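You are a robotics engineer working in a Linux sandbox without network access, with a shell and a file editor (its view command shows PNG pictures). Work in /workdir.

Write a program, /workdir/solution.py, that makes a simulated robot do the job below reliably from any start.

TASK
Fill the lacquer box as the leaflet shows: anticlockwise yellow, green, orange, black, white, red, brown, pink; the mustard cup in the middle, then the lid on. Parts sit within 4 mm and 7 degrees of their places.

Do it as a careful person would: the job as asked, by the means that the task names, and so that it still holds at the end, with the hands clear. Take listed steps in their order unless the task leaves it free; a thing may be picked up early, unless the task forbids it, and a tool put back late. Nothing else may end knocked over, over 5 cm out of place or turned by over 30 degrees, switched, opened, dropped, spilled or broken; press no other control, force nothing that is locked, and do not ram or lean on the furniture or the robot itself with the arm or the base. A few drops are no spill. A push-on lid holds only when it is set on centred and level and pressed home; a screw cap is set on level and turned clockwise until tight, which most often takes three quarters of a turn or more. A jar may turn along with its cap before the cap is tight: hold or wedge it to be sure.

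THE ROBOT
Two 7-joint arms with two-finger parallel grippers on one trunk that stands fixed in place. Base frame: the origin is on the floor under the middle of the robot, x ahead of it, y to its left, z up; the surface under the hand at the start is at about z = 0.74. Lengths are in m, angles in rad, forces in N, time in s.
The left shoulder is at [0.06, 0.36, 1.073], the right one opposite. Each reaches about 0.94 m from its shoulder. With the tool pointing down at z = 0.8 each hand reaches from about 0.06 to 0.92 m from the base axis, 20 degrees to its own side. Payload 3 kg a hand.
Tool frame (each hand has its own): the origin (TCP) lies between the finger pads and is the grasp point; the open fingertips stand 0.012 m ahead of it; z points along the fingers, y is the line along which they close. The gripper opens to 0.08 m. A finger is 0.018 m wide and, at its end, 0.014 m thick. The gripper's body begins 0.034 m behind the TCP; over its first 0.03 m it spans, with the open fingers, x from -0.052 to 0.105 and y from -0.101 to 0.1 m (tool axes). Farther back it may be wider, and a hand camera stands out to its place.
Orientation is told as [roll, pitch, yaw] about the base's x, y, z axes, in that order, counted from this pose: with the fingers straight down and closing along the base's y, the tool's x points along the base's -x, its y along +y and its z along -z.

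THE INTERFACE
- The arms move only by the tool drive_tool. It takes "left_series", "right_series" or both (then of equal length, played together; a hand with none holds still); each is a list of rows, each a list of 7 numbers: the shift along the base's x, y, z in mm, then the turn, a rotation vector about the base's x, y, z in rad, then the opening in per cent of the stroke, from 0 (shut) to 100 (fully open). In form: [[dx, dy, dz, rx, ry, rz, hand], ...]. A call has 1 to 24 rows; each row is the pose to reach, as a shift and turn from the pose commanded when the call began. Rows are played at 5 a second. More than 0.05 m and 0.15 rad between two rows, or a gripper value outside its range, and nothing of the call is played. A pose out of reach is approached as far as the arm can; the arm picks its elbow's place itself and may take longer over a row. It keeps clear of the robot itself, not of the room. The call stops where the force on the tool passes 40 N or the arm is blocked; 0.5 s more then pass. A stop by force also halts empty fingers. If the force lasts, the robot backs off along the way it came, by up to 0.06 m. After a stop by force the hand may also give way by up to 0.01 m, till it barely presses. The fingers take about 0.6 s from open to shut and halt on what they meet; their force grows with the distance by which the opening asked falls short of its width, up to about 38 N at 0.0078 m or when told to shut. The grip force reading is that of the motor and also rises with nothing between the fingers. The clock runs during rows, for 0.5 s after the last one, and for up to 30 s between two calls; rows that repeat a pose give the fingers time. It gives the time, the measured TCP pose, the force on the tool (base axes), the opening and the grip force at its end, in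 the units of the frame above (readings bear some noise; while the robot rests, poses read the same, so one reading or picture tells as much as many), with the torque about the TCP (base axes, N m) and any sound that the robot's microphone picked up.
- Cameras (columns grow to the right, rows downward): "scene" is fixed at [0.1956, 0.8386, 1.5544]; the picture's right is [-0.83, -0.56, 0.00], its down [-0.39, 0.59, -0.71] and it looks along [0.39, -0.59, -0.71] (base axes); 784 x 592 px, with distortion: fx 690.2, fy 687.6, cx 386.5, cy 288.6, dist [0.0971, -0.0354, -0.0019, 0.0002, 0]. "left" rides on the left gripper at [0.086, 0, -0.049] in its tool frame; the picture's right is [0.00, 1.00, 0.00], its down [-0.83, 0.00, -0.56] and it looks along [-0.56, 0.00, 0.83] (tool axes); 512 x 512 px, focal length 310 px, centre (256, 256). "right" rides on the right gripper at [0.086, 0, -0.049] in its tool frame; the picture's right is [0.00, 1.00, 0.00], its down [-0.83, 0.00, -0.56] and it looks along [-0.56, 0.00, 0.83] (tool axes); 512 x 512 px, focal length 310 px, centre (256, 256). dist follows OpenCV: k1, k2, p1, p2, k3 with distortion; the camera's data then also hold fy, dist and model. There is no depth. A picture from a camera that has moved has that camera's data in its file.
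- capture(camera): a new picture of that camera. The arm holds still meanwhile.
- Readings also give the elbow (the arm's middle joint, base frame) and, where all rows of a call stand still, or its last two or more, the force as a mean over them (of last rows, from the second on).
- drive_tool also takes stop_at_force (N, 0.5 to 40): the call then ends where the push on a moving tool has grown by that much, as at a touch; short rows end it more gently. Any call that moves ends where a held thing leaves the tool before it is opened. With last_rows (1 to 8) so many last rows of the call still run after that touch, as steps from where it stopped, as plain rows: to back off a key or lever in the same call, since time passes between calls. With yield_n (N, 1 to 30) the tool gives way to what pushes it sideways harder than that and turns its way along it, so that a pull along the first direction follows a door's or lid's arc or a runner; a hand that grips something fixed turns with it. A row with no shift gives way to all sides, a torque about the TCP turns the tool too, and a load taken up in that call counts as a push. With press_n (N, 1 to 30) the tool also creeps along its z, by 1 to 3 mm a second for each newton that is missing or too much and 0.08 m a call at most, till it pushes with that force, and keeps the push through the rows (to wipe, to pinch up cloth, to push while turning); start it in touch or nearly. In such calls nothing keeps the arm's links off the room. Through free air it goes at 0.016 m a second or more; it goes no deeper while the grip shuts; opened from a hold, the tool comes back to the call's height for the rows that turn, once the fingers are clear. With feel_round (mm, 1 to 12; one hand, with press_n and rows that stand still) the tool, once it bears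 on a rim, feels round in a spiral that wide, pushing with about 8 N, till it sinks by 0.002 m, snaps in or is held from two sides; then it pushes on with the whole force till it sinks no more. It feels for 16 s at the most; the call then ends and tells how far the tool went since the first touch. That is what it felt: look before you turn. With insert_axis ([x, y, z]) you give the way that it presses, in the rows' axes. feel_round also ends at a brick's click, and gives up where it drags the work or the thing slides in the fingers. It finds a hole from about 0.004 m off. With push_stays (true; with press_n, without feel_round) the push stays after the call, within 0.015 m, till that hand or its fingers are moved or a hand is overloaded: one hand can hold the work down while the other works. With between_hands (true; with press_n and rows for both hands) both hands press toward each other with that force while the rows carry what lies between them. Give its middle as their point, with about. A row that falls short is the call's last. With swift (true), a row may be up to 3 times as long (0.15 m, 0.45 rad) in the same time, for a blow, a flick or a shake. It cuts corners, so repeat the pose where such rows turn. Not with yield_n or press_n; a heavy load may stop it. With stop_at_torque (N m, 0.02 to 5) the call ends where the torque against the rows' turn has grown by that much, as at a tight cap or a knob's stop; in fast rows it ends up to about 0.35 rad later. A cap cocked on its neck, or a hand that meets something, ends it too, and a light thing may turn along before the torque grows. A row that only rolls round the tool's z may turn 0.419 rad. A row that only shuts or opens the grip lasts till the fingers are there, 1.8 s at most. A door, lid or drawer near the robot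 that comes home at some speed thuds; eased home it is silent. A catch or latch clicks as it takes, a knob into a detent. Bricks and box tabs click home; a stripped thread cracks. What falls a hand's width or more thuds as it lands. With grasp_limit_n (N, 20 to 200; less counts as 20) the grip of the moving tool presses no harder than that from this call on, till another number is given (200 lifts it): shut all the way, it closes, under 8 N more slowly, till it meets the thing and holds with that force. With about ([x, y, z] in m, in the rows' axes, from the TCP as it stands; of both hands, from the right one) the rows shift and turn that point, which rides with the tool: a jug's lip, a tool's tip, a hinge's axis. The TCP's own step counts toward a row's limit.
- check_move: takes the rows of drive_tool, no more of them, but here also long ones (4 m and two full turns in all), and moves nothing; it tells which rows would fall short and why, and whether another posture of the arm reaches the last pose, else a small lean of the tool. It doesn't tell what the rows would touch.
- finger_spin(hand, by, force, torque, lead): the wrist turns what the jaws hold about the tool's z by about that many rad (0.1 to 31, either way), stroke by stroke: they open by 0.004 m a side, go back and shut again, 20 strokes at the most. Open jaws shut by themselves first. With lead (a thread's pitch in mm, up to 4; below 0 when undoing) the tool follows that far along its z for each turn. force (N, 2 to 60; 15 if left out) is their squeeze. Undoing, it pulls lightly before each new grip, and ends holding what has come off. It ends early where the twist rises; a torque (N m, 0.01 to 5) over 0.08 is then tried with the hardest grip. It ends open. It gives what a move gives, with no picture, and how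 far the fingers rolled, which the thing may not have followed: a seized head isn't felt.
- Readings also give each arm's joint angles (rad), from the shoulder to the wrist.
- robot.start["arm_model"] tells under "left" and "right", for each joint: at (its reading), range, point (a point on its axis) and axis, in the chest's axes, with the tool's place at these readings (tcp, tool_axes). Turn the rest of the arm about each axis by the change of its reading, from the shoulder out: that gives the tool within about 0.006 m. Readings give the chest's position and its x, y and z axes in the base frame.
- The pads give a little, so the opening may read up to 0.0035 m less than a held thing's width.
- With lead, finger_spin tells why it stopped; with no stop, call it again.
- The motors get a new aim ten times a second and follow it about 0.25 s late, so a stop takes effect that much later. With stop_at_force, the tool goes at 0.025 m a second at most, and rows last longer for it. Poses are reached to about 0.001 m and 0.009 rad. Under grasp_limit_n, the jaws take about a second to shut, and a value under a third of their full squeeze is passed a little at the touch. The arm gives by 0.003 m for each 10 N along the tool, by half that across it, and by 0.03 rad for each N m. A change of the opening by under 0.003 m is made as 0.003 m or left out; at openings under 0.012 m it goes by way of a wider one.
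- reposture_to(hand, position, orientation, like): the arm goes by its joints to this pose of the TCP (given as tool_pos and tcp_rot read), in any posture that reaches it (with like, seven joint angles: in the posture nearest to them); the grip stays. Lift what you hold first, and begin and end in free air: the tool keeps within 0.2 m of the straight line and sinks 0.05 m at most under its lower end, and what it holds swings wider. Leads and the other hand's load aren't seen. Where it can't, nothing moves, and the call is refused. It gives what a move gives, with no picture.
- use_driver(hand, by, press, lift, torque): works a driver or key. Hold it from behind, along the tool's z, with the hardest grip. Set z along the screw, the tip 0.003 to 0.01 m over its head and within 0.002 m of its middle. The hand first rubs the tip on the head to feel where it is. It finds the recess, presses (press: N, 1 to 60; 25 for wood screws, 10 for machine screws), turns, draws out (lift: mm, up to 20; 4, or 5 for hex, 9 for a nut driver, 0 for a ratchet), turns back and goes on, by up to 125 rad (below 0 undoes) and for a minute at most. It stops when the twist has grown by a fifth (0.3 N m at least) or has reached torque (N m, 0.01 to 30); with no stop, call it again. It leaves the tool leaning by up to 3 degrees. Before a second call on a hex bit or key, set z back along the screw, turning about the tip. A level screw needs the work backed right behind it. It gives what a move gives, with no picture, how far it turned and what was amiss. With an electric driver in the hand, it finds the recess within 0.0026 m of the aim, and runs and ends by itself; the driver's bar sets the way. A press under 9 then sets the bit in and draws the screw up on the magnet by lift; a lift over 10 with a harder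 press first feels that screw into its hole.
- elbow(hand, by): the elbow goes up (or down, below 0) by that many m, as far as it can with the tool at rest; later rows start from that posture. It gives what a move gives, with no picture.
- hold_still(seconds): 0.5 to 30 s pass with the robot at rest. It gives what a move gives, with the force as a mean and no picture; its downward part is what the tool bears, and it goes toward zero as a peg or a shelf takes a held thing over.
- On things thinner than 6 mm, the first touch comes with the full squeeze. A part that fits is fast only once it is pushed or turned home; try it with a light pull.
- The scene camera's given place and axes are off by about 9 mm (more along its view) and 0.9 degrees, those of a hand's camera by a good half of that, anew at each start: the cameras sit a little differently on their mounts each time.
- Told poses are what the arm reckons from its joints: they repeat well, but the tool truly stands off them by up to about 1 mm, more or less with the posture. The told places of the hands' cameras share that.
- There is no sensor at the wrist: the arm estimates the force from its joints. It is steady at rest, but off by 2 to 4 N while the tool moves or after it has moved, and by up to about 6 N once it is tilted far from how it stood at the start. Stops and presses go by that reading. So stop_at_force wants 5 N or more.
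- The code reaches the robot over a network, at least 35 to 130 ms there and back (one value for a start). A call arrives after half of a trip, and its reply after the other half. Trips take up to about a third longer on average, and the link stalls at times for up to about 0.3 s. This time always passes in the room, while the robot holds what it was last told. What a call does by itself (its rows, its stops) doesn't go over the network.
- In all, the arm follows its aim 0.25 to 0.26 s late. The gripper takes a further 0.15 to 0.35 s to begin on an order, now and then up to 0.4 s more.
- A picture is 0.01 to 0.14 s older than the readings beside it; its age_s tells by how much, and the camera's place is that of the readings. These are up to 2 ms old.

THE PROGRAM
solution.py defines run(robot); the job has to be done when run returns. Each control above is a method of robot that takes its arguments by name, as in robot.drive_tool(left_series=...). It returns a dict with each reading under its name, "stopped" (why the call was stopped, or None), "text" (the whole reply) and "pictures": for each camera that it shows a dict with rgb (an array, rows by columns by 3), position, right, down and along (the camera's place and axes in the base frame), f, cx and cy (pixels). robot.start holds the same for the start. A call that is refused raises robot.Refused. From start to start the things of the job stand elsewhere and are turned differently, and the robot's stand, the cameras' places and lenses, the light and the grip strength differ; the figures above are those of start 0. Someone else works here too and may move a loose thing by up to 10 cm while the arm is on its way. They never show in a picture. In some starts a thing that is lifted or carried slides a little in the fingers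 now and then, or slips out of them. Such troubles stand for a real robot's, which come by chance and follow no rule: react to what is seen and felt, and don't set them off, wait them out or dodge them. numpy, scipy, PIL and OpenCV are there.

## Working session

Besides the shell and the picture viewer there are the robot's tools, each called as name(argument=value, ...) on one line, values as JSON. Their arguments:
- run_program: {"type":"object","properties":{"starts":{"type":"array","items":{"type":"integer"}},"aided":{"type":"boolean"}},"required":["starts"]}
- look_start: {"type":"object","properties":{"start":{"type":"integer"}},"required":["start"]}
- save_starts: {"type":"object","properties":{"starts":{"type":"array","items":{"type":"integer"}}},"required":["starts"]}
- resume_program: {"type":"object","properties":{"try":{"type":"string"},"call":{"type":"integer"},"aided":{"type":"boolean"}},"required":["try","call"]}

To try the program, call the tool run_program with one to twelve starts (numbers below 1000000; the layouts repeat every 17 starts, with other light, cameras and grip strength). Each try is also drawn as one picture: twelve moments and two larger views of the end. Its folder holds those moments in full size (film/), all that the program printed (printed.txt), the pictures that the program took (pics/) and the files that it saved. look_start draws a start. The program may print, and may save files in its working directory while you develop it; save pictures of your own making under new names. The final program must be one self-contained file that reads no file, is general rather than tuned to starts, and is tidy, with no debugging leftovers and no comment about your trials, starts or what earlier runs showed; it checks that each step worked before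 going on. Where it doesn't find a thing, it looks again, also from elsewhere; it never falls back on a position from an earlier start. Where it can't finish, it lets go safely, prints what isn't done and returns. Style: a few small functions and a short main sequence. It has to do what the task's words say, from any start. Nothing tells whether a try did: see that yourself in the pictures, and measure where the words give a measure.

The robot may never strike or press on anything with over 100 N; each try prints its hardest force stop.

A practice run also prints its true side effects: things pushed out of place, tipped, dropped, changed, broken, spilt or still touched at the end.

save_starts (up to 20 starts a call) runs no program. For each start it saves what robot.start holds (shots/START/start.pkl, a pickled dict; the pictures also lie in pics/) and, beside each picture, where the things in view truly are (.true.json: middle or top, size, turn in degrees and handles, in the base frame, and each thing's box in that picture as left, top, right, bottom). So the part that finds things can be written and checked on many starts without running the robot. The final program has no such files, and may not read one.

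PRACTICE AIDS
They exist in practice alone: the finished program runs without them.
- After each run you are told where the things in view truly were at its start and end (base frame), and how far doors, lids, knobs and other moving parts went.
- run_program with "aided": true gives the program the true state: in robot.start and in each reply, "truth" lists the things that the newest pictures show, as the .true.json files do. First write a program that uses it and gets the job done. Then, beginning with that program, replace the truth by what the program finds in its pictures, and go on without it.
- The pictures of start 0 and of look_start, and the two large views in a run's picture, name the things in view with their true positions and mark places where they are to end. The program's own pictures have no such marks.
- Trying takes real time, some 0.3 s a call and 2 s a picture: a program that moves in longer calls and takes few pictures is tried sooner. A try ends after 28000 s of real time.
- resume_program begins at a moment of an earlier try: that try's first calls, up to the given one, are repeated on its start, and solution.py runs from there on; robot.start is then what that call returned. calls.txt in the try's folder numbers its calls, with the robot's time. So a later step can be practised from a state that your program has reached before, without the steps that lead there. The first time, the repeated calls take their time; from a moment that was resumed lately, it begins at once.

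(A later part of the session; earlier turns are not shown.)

View /workdir/pics/a.png

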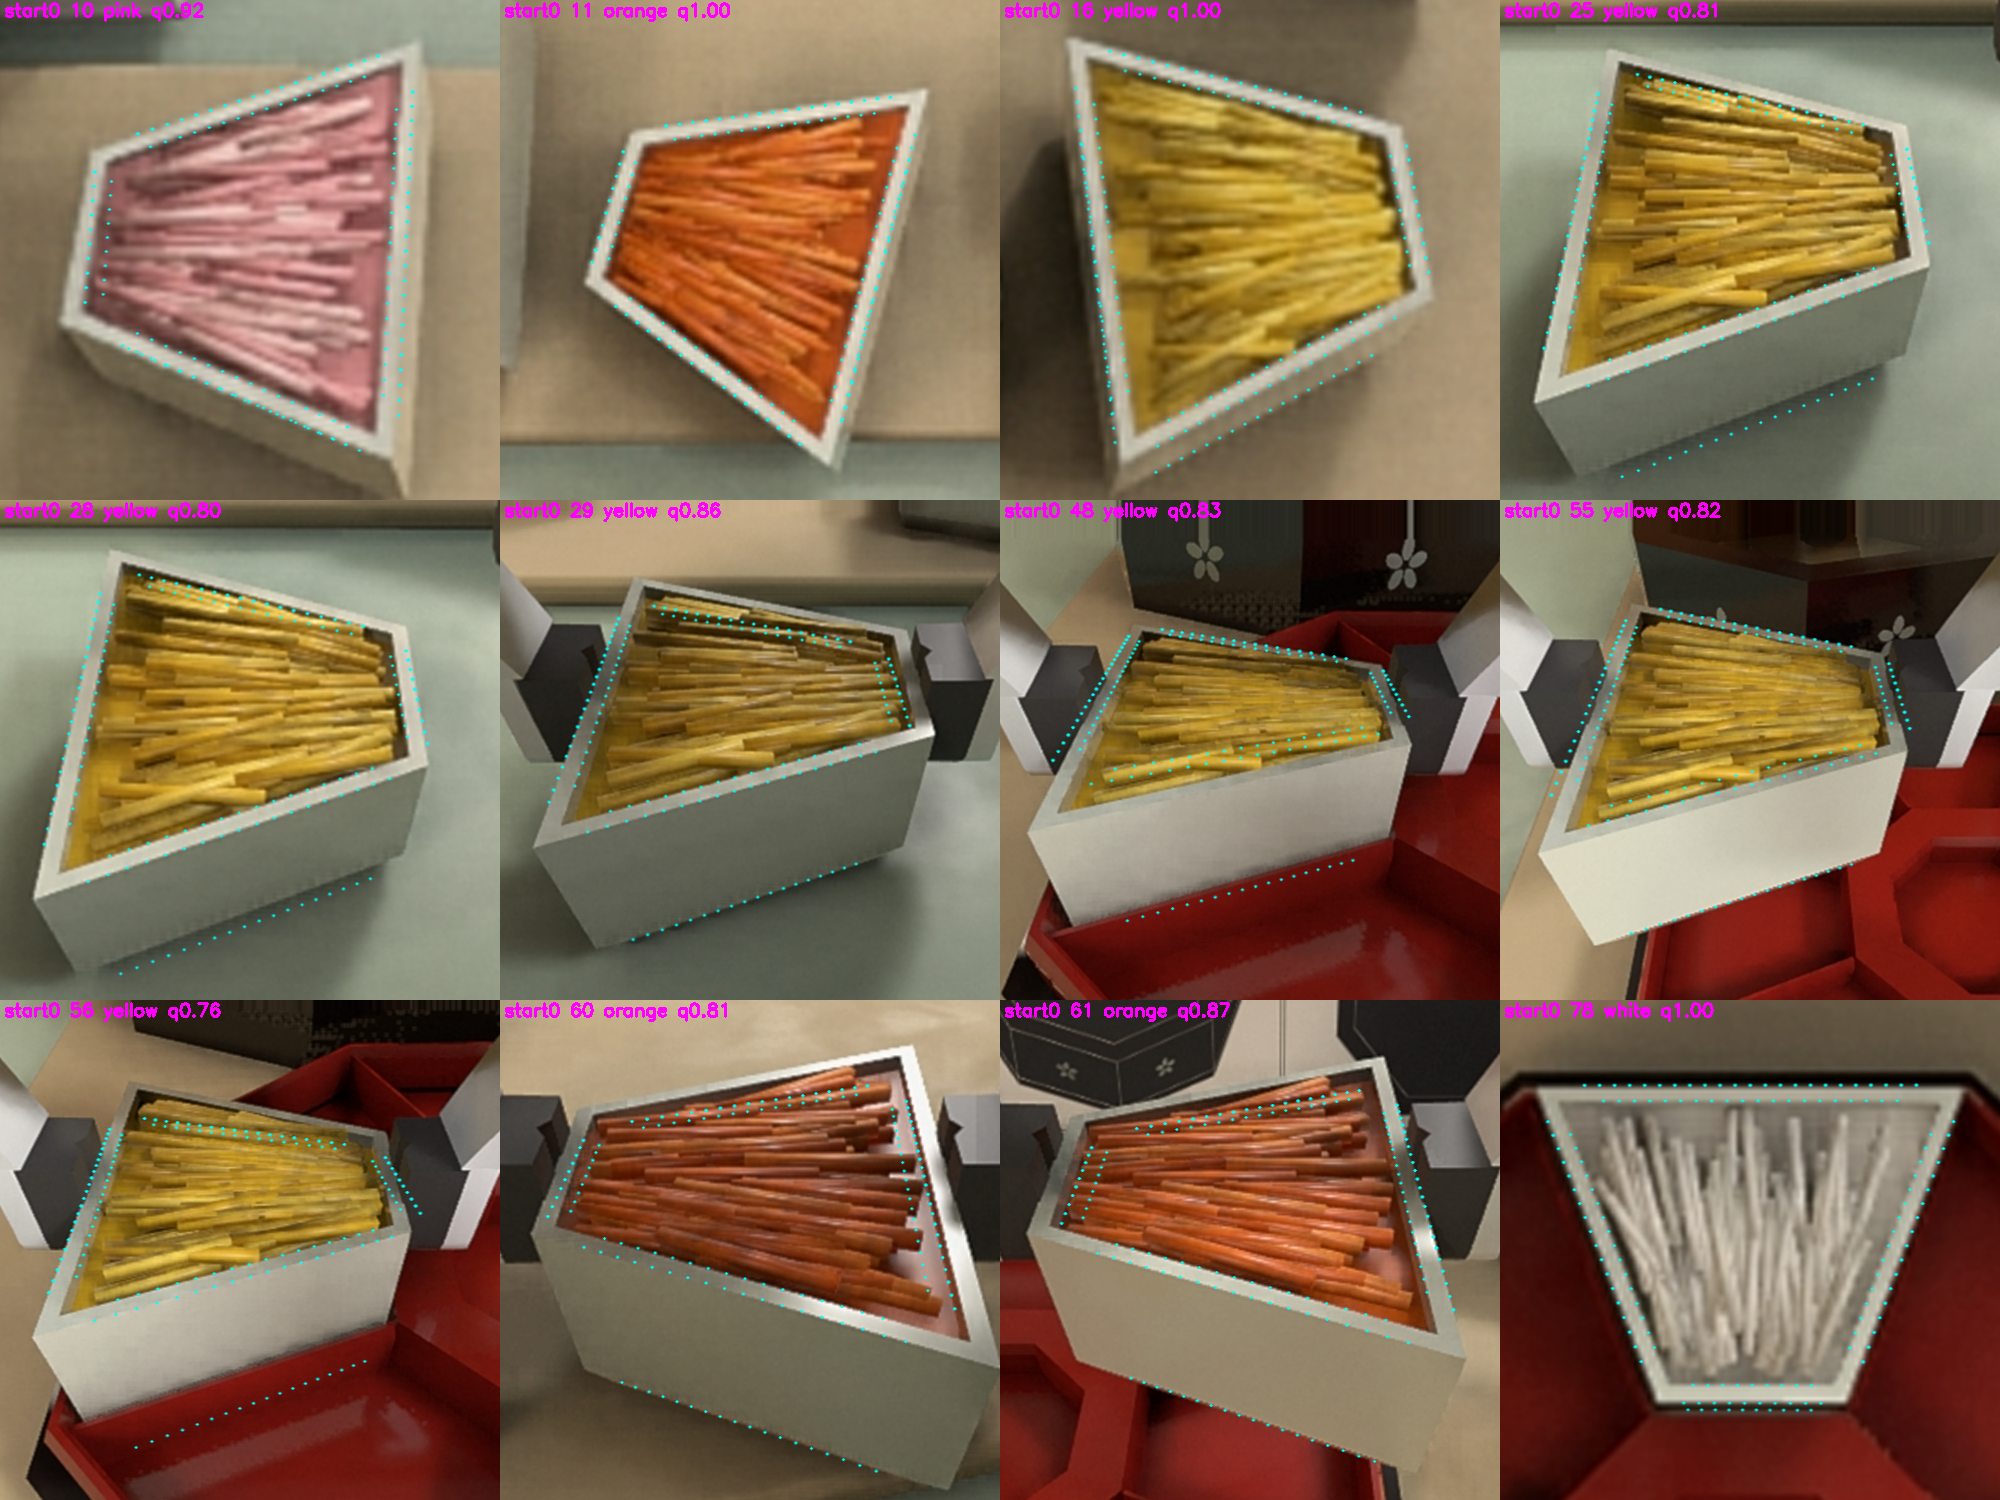

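```bash
cd /workdir && ls && ls dev runs && wc -l src/*.py && cat src/a_geometry.py src/b_vision.py
```

```text
dev
layouts.txt
pics
runs
shots
solution.py
src
start0
dev:
base.py
bench.py
build.sh
collect.py
fitbox.py
geo.py
joint.npy
joint.py
lib.py
logmont.py
mont.py
parts.py
reach.py
rec.pkl
show.py
t1.py
t1b.py
t2.py
t3.py
t4.py
t5.py
t6.py
tail.py
tri.py

runs:
002_start4
003_start0
004_start0
004_start12
004_start7
005_start20
005_start21
005_start22
005_start23
005_start28
005_start31
005_start36
005_start47
006_start0
  129 src/a_geometry.py
  262 src/b_vision.py
  134 src/c_arm.py
   93 src/d_scene.py
  249 src/e_job.py
  867 total
"""Fill the lacquer box as its leaflet shows, and put the lid on.

Things are found by fitting their edges in the pictures of the hand cameras. The left
arm sets every part in; what it cannot take squarely is first moved to a free spot.
Lengths are in metres, angles in radians, poses are 4 x 4 matrices.
"""
from collections import namedtuple
from functools import lru_cache
from itertools import product

import cv2
import numpy as np
from numpy.linalg import inv, norm
from scipy.spatial.transform import Rotation

MM, DEG = 0.001, np.pi / 180
TABLE, BOARD = 0.740, 0.749


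# ---------------------------------------------------------------- geometry

def shift(x=0.0, y=0.0, z=0.0):
    T = np.eye(4)
    T[:3, 3] = x, y, z
    return T


def turn(x=0.0, y=0.0, z=0.0):
    T = np.eye(4)
    T[:3, :3] = Rotation.from_rotvec([x, y, z]).as_matrix()
    return T


def apply(T, points):
    return np.asarray(points) @ T[:3, :3].T + T[:3, 3]


def rotvec(T):
    return Rotation.from_matrix(T[:3, :3]).as_rotvec()


def tilt(T):
    return np.arccos(min(T[2, 2], 1.0))


def heading(T):
    return np.arctan2(T[1, 0] - T[0, 1], T[0, 0] + T[1, 1])


def wrap(angle, period=2 * np.pi):
    return (angle + period / 2) % period - period / 2


def apart(A, B):
    return norm(A[:2, 3] - B[:2, 3])


class Shape:
    """An upright prism, given by its sides' directions and distances (degrees, mm).

    Its edges are rings (inset, height, sign). Sign 1 means paler inside the ring, -1 darker, 0 either.
    `rims` always show; of `outer` the outermost shows, of `inner` the innermost. `marks` are searched for.
    """

    def __init__(self, angles, distances, marks, outer, rims=(), inner=()):
        angles = np.array(angles) * DEG
        self.normals = np.c_[np.cos(angles), np.sin(angles), 0 * angles]
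        self.distances = np.broadcast_to(distances, angles.shape) * MM
        self.marks, self.outer, self.rims, self.inner = (
            np.reshape(rings, (-1, 3)) * [MM, MM, 1] for rings in (marks, outer, rims, inner))
        self.height = self.outer[:, 1].max()
        self.planes = np.r_[np.c_[self.normals, -self.distances], [[0, 0, 1, -self.height], [0, 0, -1, 0]]]

    def ring(self, inset, height):
        """The sides of a ring, as pairs of corners running anticlockwise."""
        n, d = self.normals[:, :2], self.distances - inset
        corners = np.linalg.solve(np.stack([np.roll(n, 1, 0), n], 1), np.c_[np.roll(d, 1), d][..., None])
        corners = np.c_[corners[..., 0], np.full(len(n), height)]
        return np.stack([corners, np.roll(corners, -1, 0)], 1)

    def edges(self, eye):
        """The segments that show from `eye`, with their signs."""
        segments, signs = [], []
        for rings, way in [(self.outer, 1), (self.inner, -1)] + [(rim[None], 1) for rim in self.rims]:
            if len(rings):
                out = (self.distances - self.normals @ eye)[:, None] - rings[:, 0]
                chosen = (way * out / (eye[2] - rings[:, 1])).argmax(1)
                segments.append(np.array([self.ring(*ring[:2]) for ring in rings])[chosen, np.arange(len(chosen))])
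                signs.append(rings[chosen, 2])
        return np.concatenate(segments), np.concatenate(signs)

    def distance(self, points):
        return (points @ self.planes[:, :3].T + self.planes[:, 3]).max(-1)

    def hides(self, eye, points, margin=1.5 * MM):
        """Which of the points lie behind or in the prism, seen from `eye`."""
        start = self.planes[:, :3] @ eye + self.planes[:, 3] - margin
        rate = (points - eye) @ self.planes[:, :3].T + 1e-12
        enter = np.where(rate < 0, -start / rate, 0).max(1)
        leave = np.where(rate > 0, -start / rate, 1).min(1)
        return np.maximum(enter, 0) < np.minimum(leave, 1)


OCTAGON = np.arange(8) * 45
DISH = Shape([-90, 22.5, 90, 157.5], [27.6, 25.2, 27.6, 25.2], marks=[(0, 30, 1), (2.9, 30, -1)],
             outer=[(0, 4.2, 0), (0, 30, 1)], rims=[(0, 30, 1), (2.9, 30, -1)])
CUP = Shape(np.arange(24) * 15, 26.9, marks=[(0, 46, 1), (3, 46, -1)],
            outer=[(0, 4.2, 0), (0, 46, 1)], rims=[(0, 46, 1), (3, 46, -1)])
BOX = Shape(OCTAGON, 112, marks=[(0, 11, -1)], rims=[(68.8, 21.7, 0), (82.7, 21.7, 0)],
            outer=[(0, 4.1, -1), (0, 11.15, -1), (4.2, 18.3, -1), (8.4, 23.3, -1)])
LID = Shape(OCTAGON, 112, marks=[(0, 54, -1)], rims=[(0, 54, 0), (16, 54, 0)],
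            outer=[(0, 0, 0), (0, 54, 0)], inner=[(5.3, 0, 0), (16, 54, 0)])
LEAFLET = Shape([0, 90, 180, 270], [153, 210, 153, 210], marks=[(0, 60, 0)], outer=[(0, 60, 0)])

ANTICLOCKWISE = ["yellow", "green", "orange", "black", "white", "red", "brown", "pink"]
STEPS = ANTICLOCKWISE[0::2] + ANTICLOCKWISE[1::2] + ["cup", "lid"]  # the leaflet's order
SHAPES = {"box": BOX, "leaflet": LEAFLET, "lid": LID, "cup": CUP, **dict.fromkeys(ANTICLOCKWISE, DISH)}
FOODS = {  # square roots of red, green and blue, as shares of the white rim's
    "yellow": (0.96, 0.85, 0.51), "green": (0.58, 0.74, 0.51), "orange": (0.92, 0.64, 0.42),
    "black": (0.48, 0.45, 0.45), "white": (0.94, 0.92, 0.92), "red": (0.84, 0.45, 0.43),
    "brown": (0.67, 0.53, 0.46), "pink": (0.96, 0.81, 0.83)}


def seat(name, box):
    """Where a part belongs. The box's x axis points away from the robot, and yellow faces the robot."""
    floor = box @ shift(z=10 * MM)
    if name not in ANTICLOCKWISE:
        return floor
    return floor @ turn(z=(45 * ANTICLOCKWISE.index(name) - 90) * DEG) @ shift(y=-72.6 * MM)


# ---------------------------------------------------------------- pictures

CAMERA = np.array([[0, -0.827, -0.5622, 0.086], [1, 0, 0, 0], [0, -0.5622, 0.827, -0.0483], [0, 0, 0, 1]])
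FINGER_EDGES = MM * np.array([
    [(9.0, 1, 10.1), (9.0, 14.1, 10.1)], [(9.0, 9.2, 10.1), (8.2, 9.7, -5.3)],
    [(9.0, 14.1, 10.1), (8.2, 14.8, -5.3)], [(8.2, 8.05, -5.3), (-8.2, 8.05, -5.3)],
    [(-8.2, 0, -5.3), (-8.2, 8.05, -5.3)], [(9.4, 15.2, -5.3), (10.1, 24.3, -20)],
    [(-9.4, 8.0, -5.3), (-10.1, 16.45, -20)]])
HAND_HULLS = MM * np.array([[(x, y, z) for x in (-half, half) for y, z in corners] for half, corners in (
    (10, [(-1, 11), (15, 11), (16, -6), (-1, -6)]),
    (11, [(6, -5), (16, -5), (37, -38), (14, -38)]),
    (32, [(-41, -33), (60, -33), (60, -45), (-41, -45)]))])


Fit = namedtuple("Fit", "pose agree shown")


def along(segments, spacing):
    """Points spread over segments, with the index of the segment that each lies on."""
    counts = np.ceil(norm(segments[:, 1] - segments[:, 0], axis=1) / spacing).astype(int)
    index = np.repeat(np.arange(len(segments)), counts)
    t = np.concatenate([0.1 + 0.8 * (np.arange(n) + 0.5) / n for n in counts])[:, None]
    return segments[index, 0] * (1 - t) + segments[index, 1] * t, index


def both_fingers(points, gap):
    points = points + [0, gap / 2, 0]
    return np.concatenate([points, points * [1, -1, 1]])


def sample(image, pixels):
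    rows = pixels.reshape(len(pixels), -1, 2).astype(np.float32)
    values = cv2.remap(image, rows, None, cv2.INTER_CUBIC, borderMode=cv2.BORDER_REPLICATE)
    return values.reshape(pixels.shape[:-1] + image.shape[2:])


class View:
    """A hand camera's picture. `mount` is the camera's pose in the tool's frame."""

    def __init__(self, picture, mount, gap):
        told = shift(*picture["position"])
        axes = np.array([picture["right"], picture["down"], picture["along"]]).T
        told[:3, :3] = Rotation.from_matrix(axes).as_matrix()
        self.tool, self.gap = told @ inv(CAMERA), gap
        self.camera = self.tool @ mount
        self.lens = np.array([[picture["f"], 0, picture["cx"] - 0.5],
                              [0, picture["f"], picture["cy"] - 0.5], [0, 0, 1]])
        self.image = np.sqrt(picture["rgb"].astype(np.float32) / 255)
        self.pale = cv2.GaussianBlur(self.image.min(-1), (0, 0), 0.7)
        self.free = np.pad(np.ones(np.array(self.pale.shape) - 8, np.uint8), 4)
        for hull in both_fingers(HAND_HULLS, gap):
            cv2.fillConvexPoly(self.free, cv2.convexHull(self.pixels(self.tool, hull).astype(np.int32)), 0)

    def project(self, points):
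        rays = points @ self.lens.T
        return rays[..., :2] / np.maximum(rays[..., 2:], MM)

    def pixels(self, pose, points):
        return self.project(apply(inv(self.camera) @ pose, points))

    def shows(self, pose, points, others=()):
        """Which points are in the picture, and hidden neither by the hand nor by `others`."""
        u, v = np.clip(self.pixels(pose, points), 0, np.array(self.free.shape[::-1]) - 1).astype(int).T
        shown = self.free[v, u] > 0
        for shape, other in others:
            shown &= ~shape.hides((inv(other) @ self.camera)[:3, 3], apply(inv(other) @ pose, points))
        return shown


class Outline:
    """A model's edges in one view. `place(step)` is the model's pose in the camera's frame."""

    def __init__(self, view, place, points, segments, signs):
        self.view, self.place, self.points, self.segments, self.signs = view, place, points, segments, signs
        run = segments[:, 1] - segments[:, 0]
        self.part = ((points - segments[:, 0]) * run).sum(1) / (run * run).sum(1)
        sides = np.c_[run / norm(run, axis=1, keepdims=True), segments[:, 0, 2] / 0.1].round(2) + 0.0
        self.side = np.unique(sides, axis=0, return_inverse=True)[1].ravel()

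    def pixels(self, step):
        return self.view.project(apply(self.place(step), self.points))

    def normals(self, step):
        ends = self.view.project(apply(self.place(step), self.segments))
        run = ends[:, 1] - ends[:, 0]
        return run[:, ::-1] * [-1, 1] / (norm(run, axis=1, keepdims=True) + 1e-9)

    def strengths(self, pixels, steps):
        """How clear an edge of the expected kind is at each of the steps across each point."""
        line = pixels[:, None] + self.across[:, None] * np.r_[steps[0] - 0.5, steps, steps[-1] + 0.5][:, None]
        sideways = self.across[:, None, ::-1] * [-1, 1]
        profile = np.mean([sample(self.view.image, line + k * sideways) for k in SIDE], 0)
        pale, signs = profile.min(-1), self.signs[:, None]
        either = norm(profile[:, 2:] - profile[:, :-2], axis=-1) / 1.7
        return np.where(signs == 0, either, np.maximum(signs * (pale[:, :-2] - pale[:, 2:]), LAM * either * (steps[-1] < 3)))

    def straight(self, strength, steps):
        """For each point, the offset of the straight line that best suits its whole side."""
        support = np.tanh(cv2.dilate(strength.clip(0), np.ones((1, 3))) / SAT).astype(np.float32)
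        ends = np.array(list(product(steps[::2], repeat=2)))
        lines = ends @ [1 - self.part, self.part]
        votes = support[np.arange(len(support)), (2 * (lines - steps[0])).round().astype(int)]
        votes = votes @ (self.side[:, None] == np.unique(self.side)) * (1 - BIAS * np.mean((ends / steps[0]) ** 2, 1, keepdims=True))
        return lines[votes.argmax(0)[self.side], np.arange(len(support))]

    def match(self, step, reach):
        """Pair each point with an edge across it, within `reach` pixels."""
        pixels, self.across = self.pixels(step), self.normals(step)
        steps = np.arange(-reach - 0.5, reach + 0.6, 0.5)
        strength = self.strengths(pixels, steps)
        expected = self.straight(strength, steps)[:, None] if reach > 2 else 0
        a, b, c, steps = strength[:, :-2], strength[:, 1:-1], strength[:, 2:], steps[1:-1]
        peaks = ((b >= a) & (b > c) & (b > EDGE) & (np.abs(steps - expected) < 2.1)) * b * np.exp(-(steps - expected) ** 2 / 3)
        exact = steps + 0.25 * (a - c) / np.minimum(a - 2 * b + c, -1e-9)
        inside = (np.abs(pixels - self.view.lens[:2, 2]) < self.view.lens[:2, 2] - 3).all(1)
        best = np.arange(len(pixels)), peaks.argmax(1)
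        self.targets = pixels + self.across * np.where(peaks.any(1) & inside, exact[best], np.nan)[:, None]
        self.weights = np.tanh(b[best] / SAT)

    def misses(self, step):
        return ((self.pixels(step) - self.targets) * self.across).sum(1)

EDGE=0.012;LAM=0.5;SIDE=(-3,-1,1,3);SAT=0.08;STOP=0.95;MARG=0.01;TRUST=4;WID=24;BIAS=0.3;SC=1.5

def outline(view, shape, pose, place, others=()):
    """The visible edges of a shape at about `pose`, and the share of all its edges that they are."""
    segments, signs = shape.edges((inv(pose) @ view.camera)[:3, 3])
    points, index = along(segments, shape.distances.max() / 8)
    shown = view.shows(pose, points, others)
    return Outline(view, place, points[shown], segments[index[shown]], signs[index[shown]]), shown.mean()


def align(outlines, play, reaches=(6, 4, 3, 2, 2), start=0.0):
    """The step, within about `play`, that lays the outlines on their pictures; and the share that agrees."""
    def misses(step):
        return np.concatenate([o.misses(step) for o in outlines])

    step, prior = start + np.zeros(len(play)), 1 / np.square(play)
    for reach in reaches:
        for o in outlines:
            o.match(step, reach)
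        miss = misses(step)
        slope = np.array([(misses(step + 1e-6 * e) - miss) / 1e-6 for e in np.eye(len(step))]).T
        found, change = np.isfinite(miss), 0 * step
        miss, slope, weights = miss[found], slope[found], np.concatenate([o.weights for o in outlines])[found]
        for scale in np.geomspace(SC * reach, max(reach / 4, 0.8), 6):
            weighed = TRUST * min(1, (3 / reach) ** 2) * slope.T * weights / (1 + ((miss + slope @ change) / scale) ** 2) ** 2
            change = -np.linalg.solve(weighed @ slope + np.diag(prior), weighed @ miss + prior * step)
        step = step + change
    return step, np.mean(np.abs(misses(step)) < 1)


def nudge(step, height=0.0):
    """A small shift, and a small turn about a point at that height."""
    return shift(*step[:3]) @ shift(z=height) @ turn(*step[3:6]) @ shift(z=-height)


def fit(view, shape, guess, play, others=(), tries=8):
    """Refine a pose, by about `play` along and round each of its axes."""
    seen, random = inv(view.camera) @ guess, np.random.default_rng(0)
    widest = np.clip(max(play[:3]) * view.lens[0, 0] / norm(seen[:3, 3]), 4, WID)
    best, best_step, most = Fit(guess, 0.0, 0.0), np.zeros(6), -1
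    for k in range(tries):
        start = best_step if k in (0, 1, 2, tries - 1) else random.normal(0, 0.5, 6) * play
        edges, shown = outline(view, shape, guess @ nudge(start, shape.height),
                               lambda step: seen @ nudge(step, shape.height), others)
        if len(edges.points) < 12:
            continue
        step, agree = align([edges], play, [*np.geomspace(widest if 0 < k < tries - 1 else 4, 3, 3).round(), 2, 2], start)
        score = np.mean((np.abs(edges.misses(step)) < 1) * edges.weights)
        if score > most + MARG:
            best, best_step, most = Fit(guess @ nudge(step, shape.height), agree, shown), step, score
        if k and best.agree > STOP:
            break
    return best


def fingers(view, mount):
    segments = both_fingers(FINGER_EDGES, view.gap)
    points, index = along(segments, 3 * MM)
    return Outline(view, lambda step: inv(mount @ nudge(step)), points, segments[index], 0 * index)


def mount_from_fingers(views):
    """The camera's true pose in the tool's frame, from views of the fingers at two openings."""
    side, depth = np.arange(-14, 14.1, 0.8) * MM, np.arange(-27, 27.1, 1.5) * MM
    grid, contrast = np.array(list(product(side, side, depth))), 0
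    for view in views:
        edges = fingers(view, CAMERA)
        across = 1.5 * edges.normals(np.zeros(6))[::2]
        for_grid = [view.project(apply(inv(CAMERA), edges.points[::2]) - part[:, None]) for part in np.array_split(grid, 4)]
        jump = np.concatenate([sample(view.image, p + across) - sample(view.image, p - across) for p in for_grid])
        contrast += np.minimum(norm(jump, axis=-1), 0.2).mean(1)
    rough = CAMERA @ shift(*grid[contrast.argmax()])
    step, agree = align([fingers(view, rough) for view in views], [5 * MM] * 3 + [0.2 * DEG] * 3)
    return rough @ nudge(step), agree


def mount_from_box(finger_views, box_views, mount, box):
    """Refine the camera's pose and the box's together, so that views from several sides agree."""
    def place(view):
        return lambda step: inv(view.tool @ mount @ nudge(step)) @ box @ nudge(step[6:])

    outlines = [fingers(view, mount) for view in finger_views]
    outlines += [outline(view, BOX, box, place(view))[0] for view in box_views]
    play = [3 * MM] * 3 + [0.5 * DEG] * 3 + [5 * MM, 5 * MM, 0.5 * MM, 0.02 * DEG, 0.02 * DEG, 2 * DEG]
    step, agree = align(outlines, play, (8, 6, 4, 3, 2, 2))
    return mount @ nudge(step), box @ nudge(step[6:]), agree


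def vote(view, shape, frame, cell, cells):
    """For each cell of a square round `frame`, how well the shape's top rings fit when centred there."""
    rings = [(shape.ring(inset, height)[..., :2] / cell, sign) for inset, height, sign in shape.marks]
    border = int(np.abs(rings[0][0]).max()) + 2
    half = cells // 2 + border
    plane = frame @ shift(-half * cell, -half * cell, shape.marks[0, 1]) @ np.diag([cell, cell, 1, 1])
    to_picture = view.lens @ (inv(view.camera) @ plane)[:3, [0, 1, 3]]
    flat, free = (cv2.warpPerspective(image, to_picture, (2 * half, 2 * half), flags=cv2.WARP_INVERSE_MAP | cv2.INTER_LINEAR)
                  for image in (view.pale, view.free))
    gx, gy = cv2.Scharr(flat, -1, 1, 0, scale=1 / 32), cv2.Scharr(flat, -1, 0, 1, scale=1 / 32)
    weight = cv2.erode(free, None) / (cv2.magnitude(gx, gy) + 0.006)
    gx, gy, total = gx * weight, gy * weight, 0
    for sides, sign in rings:
        for a, b in sides:
            nx, ny = (b - a)[::-1] * [-1, 1] / norm(b - a)
            agree = cv2.addWeighted(gx, nx, gy, ny, 0)
            agree = agree * agree * (np.maximum(int(sign) * agree, 0) if sign else np.abs(agree))
            spots = (np.linspace(a, b, min(int(norm(b - a) / 3), 12) + 3)[1:-1] + border).round().astype(int)
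            total += cv2.dilate(sum(agree[j:j + cells, i:i + cells] for i, j in spots), None) / len(spots)
    return cv2.blur(total, (3, 3)) / (len(rings) * len(shape.normals))


def search(view, shape, frames, span, count, cell=2 * MM):
    """The likeliest poses of a shape, among the given frames slid by up to `span` within their planes."""
    cells, peaks, best = 2 * int(span / cell), [], []
    for frame in frames:
        score = vote(view, shape, frame, cell, cells)
        for j, i in np.argwhere((score == cv2.dilate(score, np.ones((15, 15)))) & (score > 0.2)):
            peaks.append((score[j, i], frame @ shift((i - cells // 2) * cell, (j - cells // 2) * cell)))
    for score, pose in sorted(peaks, key=lambda peak: -peak[0])[:500]:
        if len(best) < count and all(apart(pose, other) > 0.02 for _, other in best):
            best.append((score, pose))
    return best


def food(view, shape, pose, others=()):
    """The colour of the food within a white rim; None if the rim is not white, or too little shows."""
    shades = []
    for insets in ([1.4 * MM], np.arange(8, 21, 3) * MM):
        points = np.concatenate([along(shape.ring(inset, shape.height), 3 * MM)[0] for inset in insets])
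        points = points[view.shows(pose, points, others)]
        if len(points) < 10:
            return None
        shades.append(np.median(sample(view.image, view.pixels(pose, points)), 0))
    rim, inside = shades
    if rim.min() < max(0.8 * rim.max(), 0.45):
        return None
    misfit = np.log(np.array(list(FOODS.values())) * rim / np.maximum(inside, 0.01))
    misfit = norm(misfit - 0.6 * misfit.mean(1, keepdims=True), axis=1)
    return list(FOODS)[misfit.argmin()] if misfit.min() < 0.25 else None
```

```bash
cd /workdir && cat src/c_arm.py src/d_scene.py
```

```text
# ---------------------------------------------------------------- arms

DOWN = np.diag([-1.0, 1, -1, 1])
OPEN = 0.08


class Trouble(Exception):
    """The job cannot go on."""


def hand_at(x, y, z, yaw=0.0, pitch=0.0):
    return shift(x, y, z) @ turn(z=yaw) @ turn(y=pitch) @ DOWN


@lru_cache
def hand_points(opening):
    """Points on the fingers, the gripper's body, its camera and the wrist, in the tool's frame."""
    fingers = [(x, y, z) for x in (-9.5, 0, 9.5) for y, z in
               ((0, 11), (14.3, 11), (0, 0), (15, -5), (20, -13), (25, -20), (32, -32))]
    body = [(x, y, z) for z in (-34, -70) for x in range(-52, 109, 16) for y in np.linspace(-101, 101, 13)
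            if abs(x + 4) < 40 or abs(y) < 40]
    wrist = [(60 * np.cos(a), 60 * np.sin(a), z) for z in (-110, -160, -210) for a in OCTAGON * DEG]
    return np.r_[both_fingers(np.array(fingers) * MM, opening), np.array(body + wrist) * MM]


class Arm:
    def __init__(self, robot, side):
        self.robot, self.side, self.sign = robot, side, 1 if side == "left" else -1
        self.shoulder = np.array([0.06, 0.36 * self.sign, 1.073])
        self.rest = hand_at(0.42, 0.45 * self.sign, 1.0)
        self.mount, self.opening = CAMERA, OPEN
        self.read(robot.start)

    def read(self, reply):
        self.tool = shift(*reply[self.side + "_tool_pos"])
        self.tool[:3, :3] = Rotation.from_euler("xyz", reply[self.side + "_tcp_rot"]).as_matrix() @ DOWN[:3, :3]
        self.gap = reply[self.side + "_finger_gap"]

    def mid_yaw(self, tool):
        """The hand's yaw at which its last joint is in the middle of its range."""
        x, y, _ = tool[:3, 3] - self.shoulder
        return np.arctan2(y, x) - self.sign * np.pi / 4

    def coordinates(self, tool):
        """A pose as its position, its lean about x and y, and the yaw that the wrist can get to."""
        level = tool @ DOWN
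        axis = np.array([-level[1, 2], level[0, 2]])
        lean = axis * tilt(level) / max(norm(axis), 1e-9)
        return np.r_[tool[:3, 3], lean, self.mid_yaw(tool) + wrap(heading(level) - self.mid_yaw(tool))]

    def reaches(self, tool):
        back = self.shoulder - tool[:3, 3] + 0.207 * tool[:3, 2]
        up = back @ tool[:3, 2]
        stretch = np.hypot(up, norm(back - up * tool[:3, 2]) - 0.088)
        return 0.25 < stretch < 0.712 and abs(wrap(heading(tool @ DOWN) - self.mid_yaw(tool))) < 2.6

    def path(self, waypoints, stride=0.04):
        poses = [self.tool]
        for waypoint in waypoints:
            a, b = self.coordinates(poses[-1]), self.coordinates(waypoint)
            count = int(max(norm((b - a)[:3]) / stride, norm((b - a)[3:]) / 0.13)) + 1
            poses += [shift(*c[:3]) @ turn(*c[3:5]) @ turn(z=c[5]) @ DOWN for c in np.linspace(a, b, count + 1)[1:]]
        return poses

    def drive(self, rows, **options):
        rows = [[*map(float, row), self.opening / OPEN * 100] for row in rows]
        reply = self.robot.drive_tool(**{self.side + "_series": rows}, **options)
        self.read(reply)
        return not reply["stopped"]

    def move(self, *waypoints, stride=0.04, **options):
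        """Go through the waypoints. Tells whether the hand got to the last one unhindered."""
        poses = self.path(waypoints, stride)
        for k in range(0, len(poses) - 1, 23):
            rows = [np.r_[(pose - poses[k])[:3, 3] / MM, rotvec(pose @ inv(poses[k]))] for pose in poses[k + 1:k + 24]]
            if not self.drive(rows + rows[-1:], **options):
                return False
        off = inv(self.tool) @ waypoints[-1]
        return norm(off[:3, 3]) < 4 * MM and norm(rotvec(off)) < 3 * DEG

    def feel(self, *waypoints, force=8):
        """Move slowly, stopping at a touch."""
        return self.move(*waypoints, stride=3 * MM, stop_at_force=force)

    def jaws(self, opening):
        self.opening = opening
        self.drive(np.zeros((4, 6)))

    def view(self):
        view = View(self.robot.capture(camera=self.side)["pictures"][self.side], self.mount, self.gap)
        self.tool = view.tool
        return view

    def calibrate(self):
        """Find how the camera sits on the hand, from its view of the fingers. Gives those views."""
        for x, y in (0.42, 0.22), (0.45, 0.38), (0.5, 0.05):
            self.move(hand_at(x, y * self.sign, 0.97, pitch=0.45))
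            views = []
            for opening in 0.028, OPEN:
                self.jaws(opening)
                views.append(self.view())
            self.mount, agree = mount_from_fingers(views)
            if agree > 0.5:
                return views
        raise Trouble(f"the {self.side} camera does not show the fingers clearly")


Grip = namedtuple("Grip", "cost tool opening held")


def grips(shape):
    """Ways to take a shape, plainest first: the tool's pose on it, and its pose in the shut hand."""
    if shape is DISH:
        height, openings = 30, [(72, 0), (63, 0.5), (80, 0.3)]
        yaws = [(side, off, abs(off) / 10) for side in (0, 180) for off in (0, -10, 10, -20, 20)]
        yaws += [(90, 0, 6), (270, 0, 6)]
        offsets, leans = [0, -6, 6, -12, 12], range(-42, 43, 6)
    elif shape is CUP:
        height, openings, offsets, leans = 46, [(72, 0), (63, 0.5)], [0], range(-36, 37, 6)
        yaws = [(side, 0, 0) for side in range(0, 360, 15)]
    else:
        height, openings, offsets, leans = 70, [(60, 0)], [0], [0]
        yaws = [(side, 0, 0) for side in range(0, 360, 45)]
    found = []
    for (side, off, cost), x, lean in product(yaws, offsets, leans):
        square = turn(z=side * DEG) @ shift(x * MM, 0, height * MM) @ turn(y=lean * DEG) @ DOWN
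        tool, held = turn(z=off * DEG) @ square, inv(square)
        found += [Grip(cost + extra + (x / 7) ** 2 + abs(lean) / 8, tool, opening * MM, held) for opening, extra in openings]
    return sorted(found, key=lambda grip: grip.cost)


GRIPS = {shape: grips(shape) for shape in (DISH, CUP, LID)}


# ---------------------------------------------------------------- what stands where

LOOSE = np.array([7 * MM, 7 * MM, 6 * MM, 0.15, 0.15, 0.1])
LEVEL = np.array([7 * MM, 7 * MM, 1 * MM, 0.003, 0.003, 0.05])
NEAR = np.array([3 * MM, 3 * MM, 3 * MM, 0.06, 0.06, 0.05])


def raised(pose, by):
    return shift(z=by) @ pose


def upright(pose, z=None):
    return shift(*pose[:2, 3], pose[2, 3] if z is None else z) @ turn(z=heading(pose))


def gaze(view):
    """The point at the dishes' height in the middle of a picture."""
    eye, ahead = view.camera[:3, 3], view.camera[:3, 2]
    return eye + ahead * (BOARD + DISH.height - eye[2]) / min(ahead[2], -0.5)


def genuine(view, name, found, others):
    """Whether a fit is good enough, and of the right colours, to be the thing of that name."""
    shape = SHAPES[name]
    if shape in (DISH, CUP):
        return found.agree > 0.8 and food(view, shape, found.pose, others) in (
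            ("yellow", "orange") if shape is CUP else (name,))
    return found.agree > (0.7 if shape is BOX else 0.6)


def candidates(view, shape):
    """Rough poses in a view at which that shape may stand, and how far they may be off."""
    x, y, _ = gaze(view)
    if shape is LEAFLET:
        frames = [shift(x, view.camera[1, 3], TABLE) @ turn(y=-60 * DEG) @ shift(0.153, 0, -shape.height)
                  for x in np.arange(0.75, 1.05, 0.006)]
        return search(view, shape, frames, 0.15, 2, 4 * MM)
    yaws = {DISH: range(0, 360, 6), CUP: [0]}.get(shape, range(-21, 24, 3))
    frames = [shift(x, y, BOARD - (3 * MM if shape in (DISH, CUP) else 0)) @ turn(z=yaw * DEG) for yaw in yaws]
    span = min(1.1 * (view.camera[2, 3] - BOARD), 0.3)
    return search(view, shape, frames, span, *{DISH: (14, 2 * MM), CUP: (5, 2 * MM)}.get(shape, (2, 3 * MM)))


class Scene:
    """The things' poses as last seen. `missing` names those that are yet to be found, or found again."""

    def __init__(self):
        self.poses, self.missing = {}, set(SHAPES)

    def others(self, *names):
        return [(SHAPES[name], pose) for name, pose in self.poses.items() if name not in names and name not in self.missing]

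    def discover(self, view, names):
        """Search a whole view for the missing ones among these things."""
        for shape in dict.fromkeys(SHAPES[name] for name in names if name in self.missing):
            for score, guess in candidates(view, shape):
                wanted = [name for name in names if name in self.missing and SHAPES[name] is shape]
                if wanted and score > (0.28 if shape is DISH else 0.45):
                    others = self.others()
                    found = fit(view, shape, guess, LOOSE if shape in (DISH, CUP) else LEVEL, others, tries=6)
                    for name in wanted:
                        if found.shown > 0.75 and genuine(view, name, found, others):
                            self.poses[name] = found.pose
                            self.missing.remove(name)

    def refresh(self, view, name, play=NEAR, held=()):
        """Measure a thing anew. Tells whether it was seen; it goes missing if its place shows without it."""
        shape, others = SHAPES[name], self.others(name) + list(held)
        found = fit(view, shape, self.poses[name], play, others)
        if found.shown > 0.25 and genuine(view, name, found, others):
            self.poses[name] = found.pose
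            return True
        if found.shown > 0.7 and found.agree < 0.6:
            self.missing.add(name)
        return False

    def clearance(self, points, *but):
        """How far the points are from the board and from all things but those named."""
        middle = points.mean(0)
        return min([points[:, 2].min() - BOARD + 5 * MM] + [
            shape.distance(apply(inv(pose), points)).min() for shape, pose in self.others(*but)
            if norm(pose[:3, 3] - middle) < 0.22 + 1.5 * shape.distances.max()])

    def seated(self, name):
        if name in self.missing:
            return False
        off = inv(seat(name, self.poses["box"])) @ self.poses[name]
        period = {DISH: 2 * np.pi, LID: np.pi / 4, CUP: 1e-3}[SHAPES[name]]
        top = apply(off, [0, 0, SHAPES[name].height / 2])
        return (norm(top[:2]) < 3.5 * MM and abs(off[2, 3]) < 4 * MM and tilt(off) < 4 * DEG
                and abs(wrap(heading(off), period)) < 5 * DEG)
```

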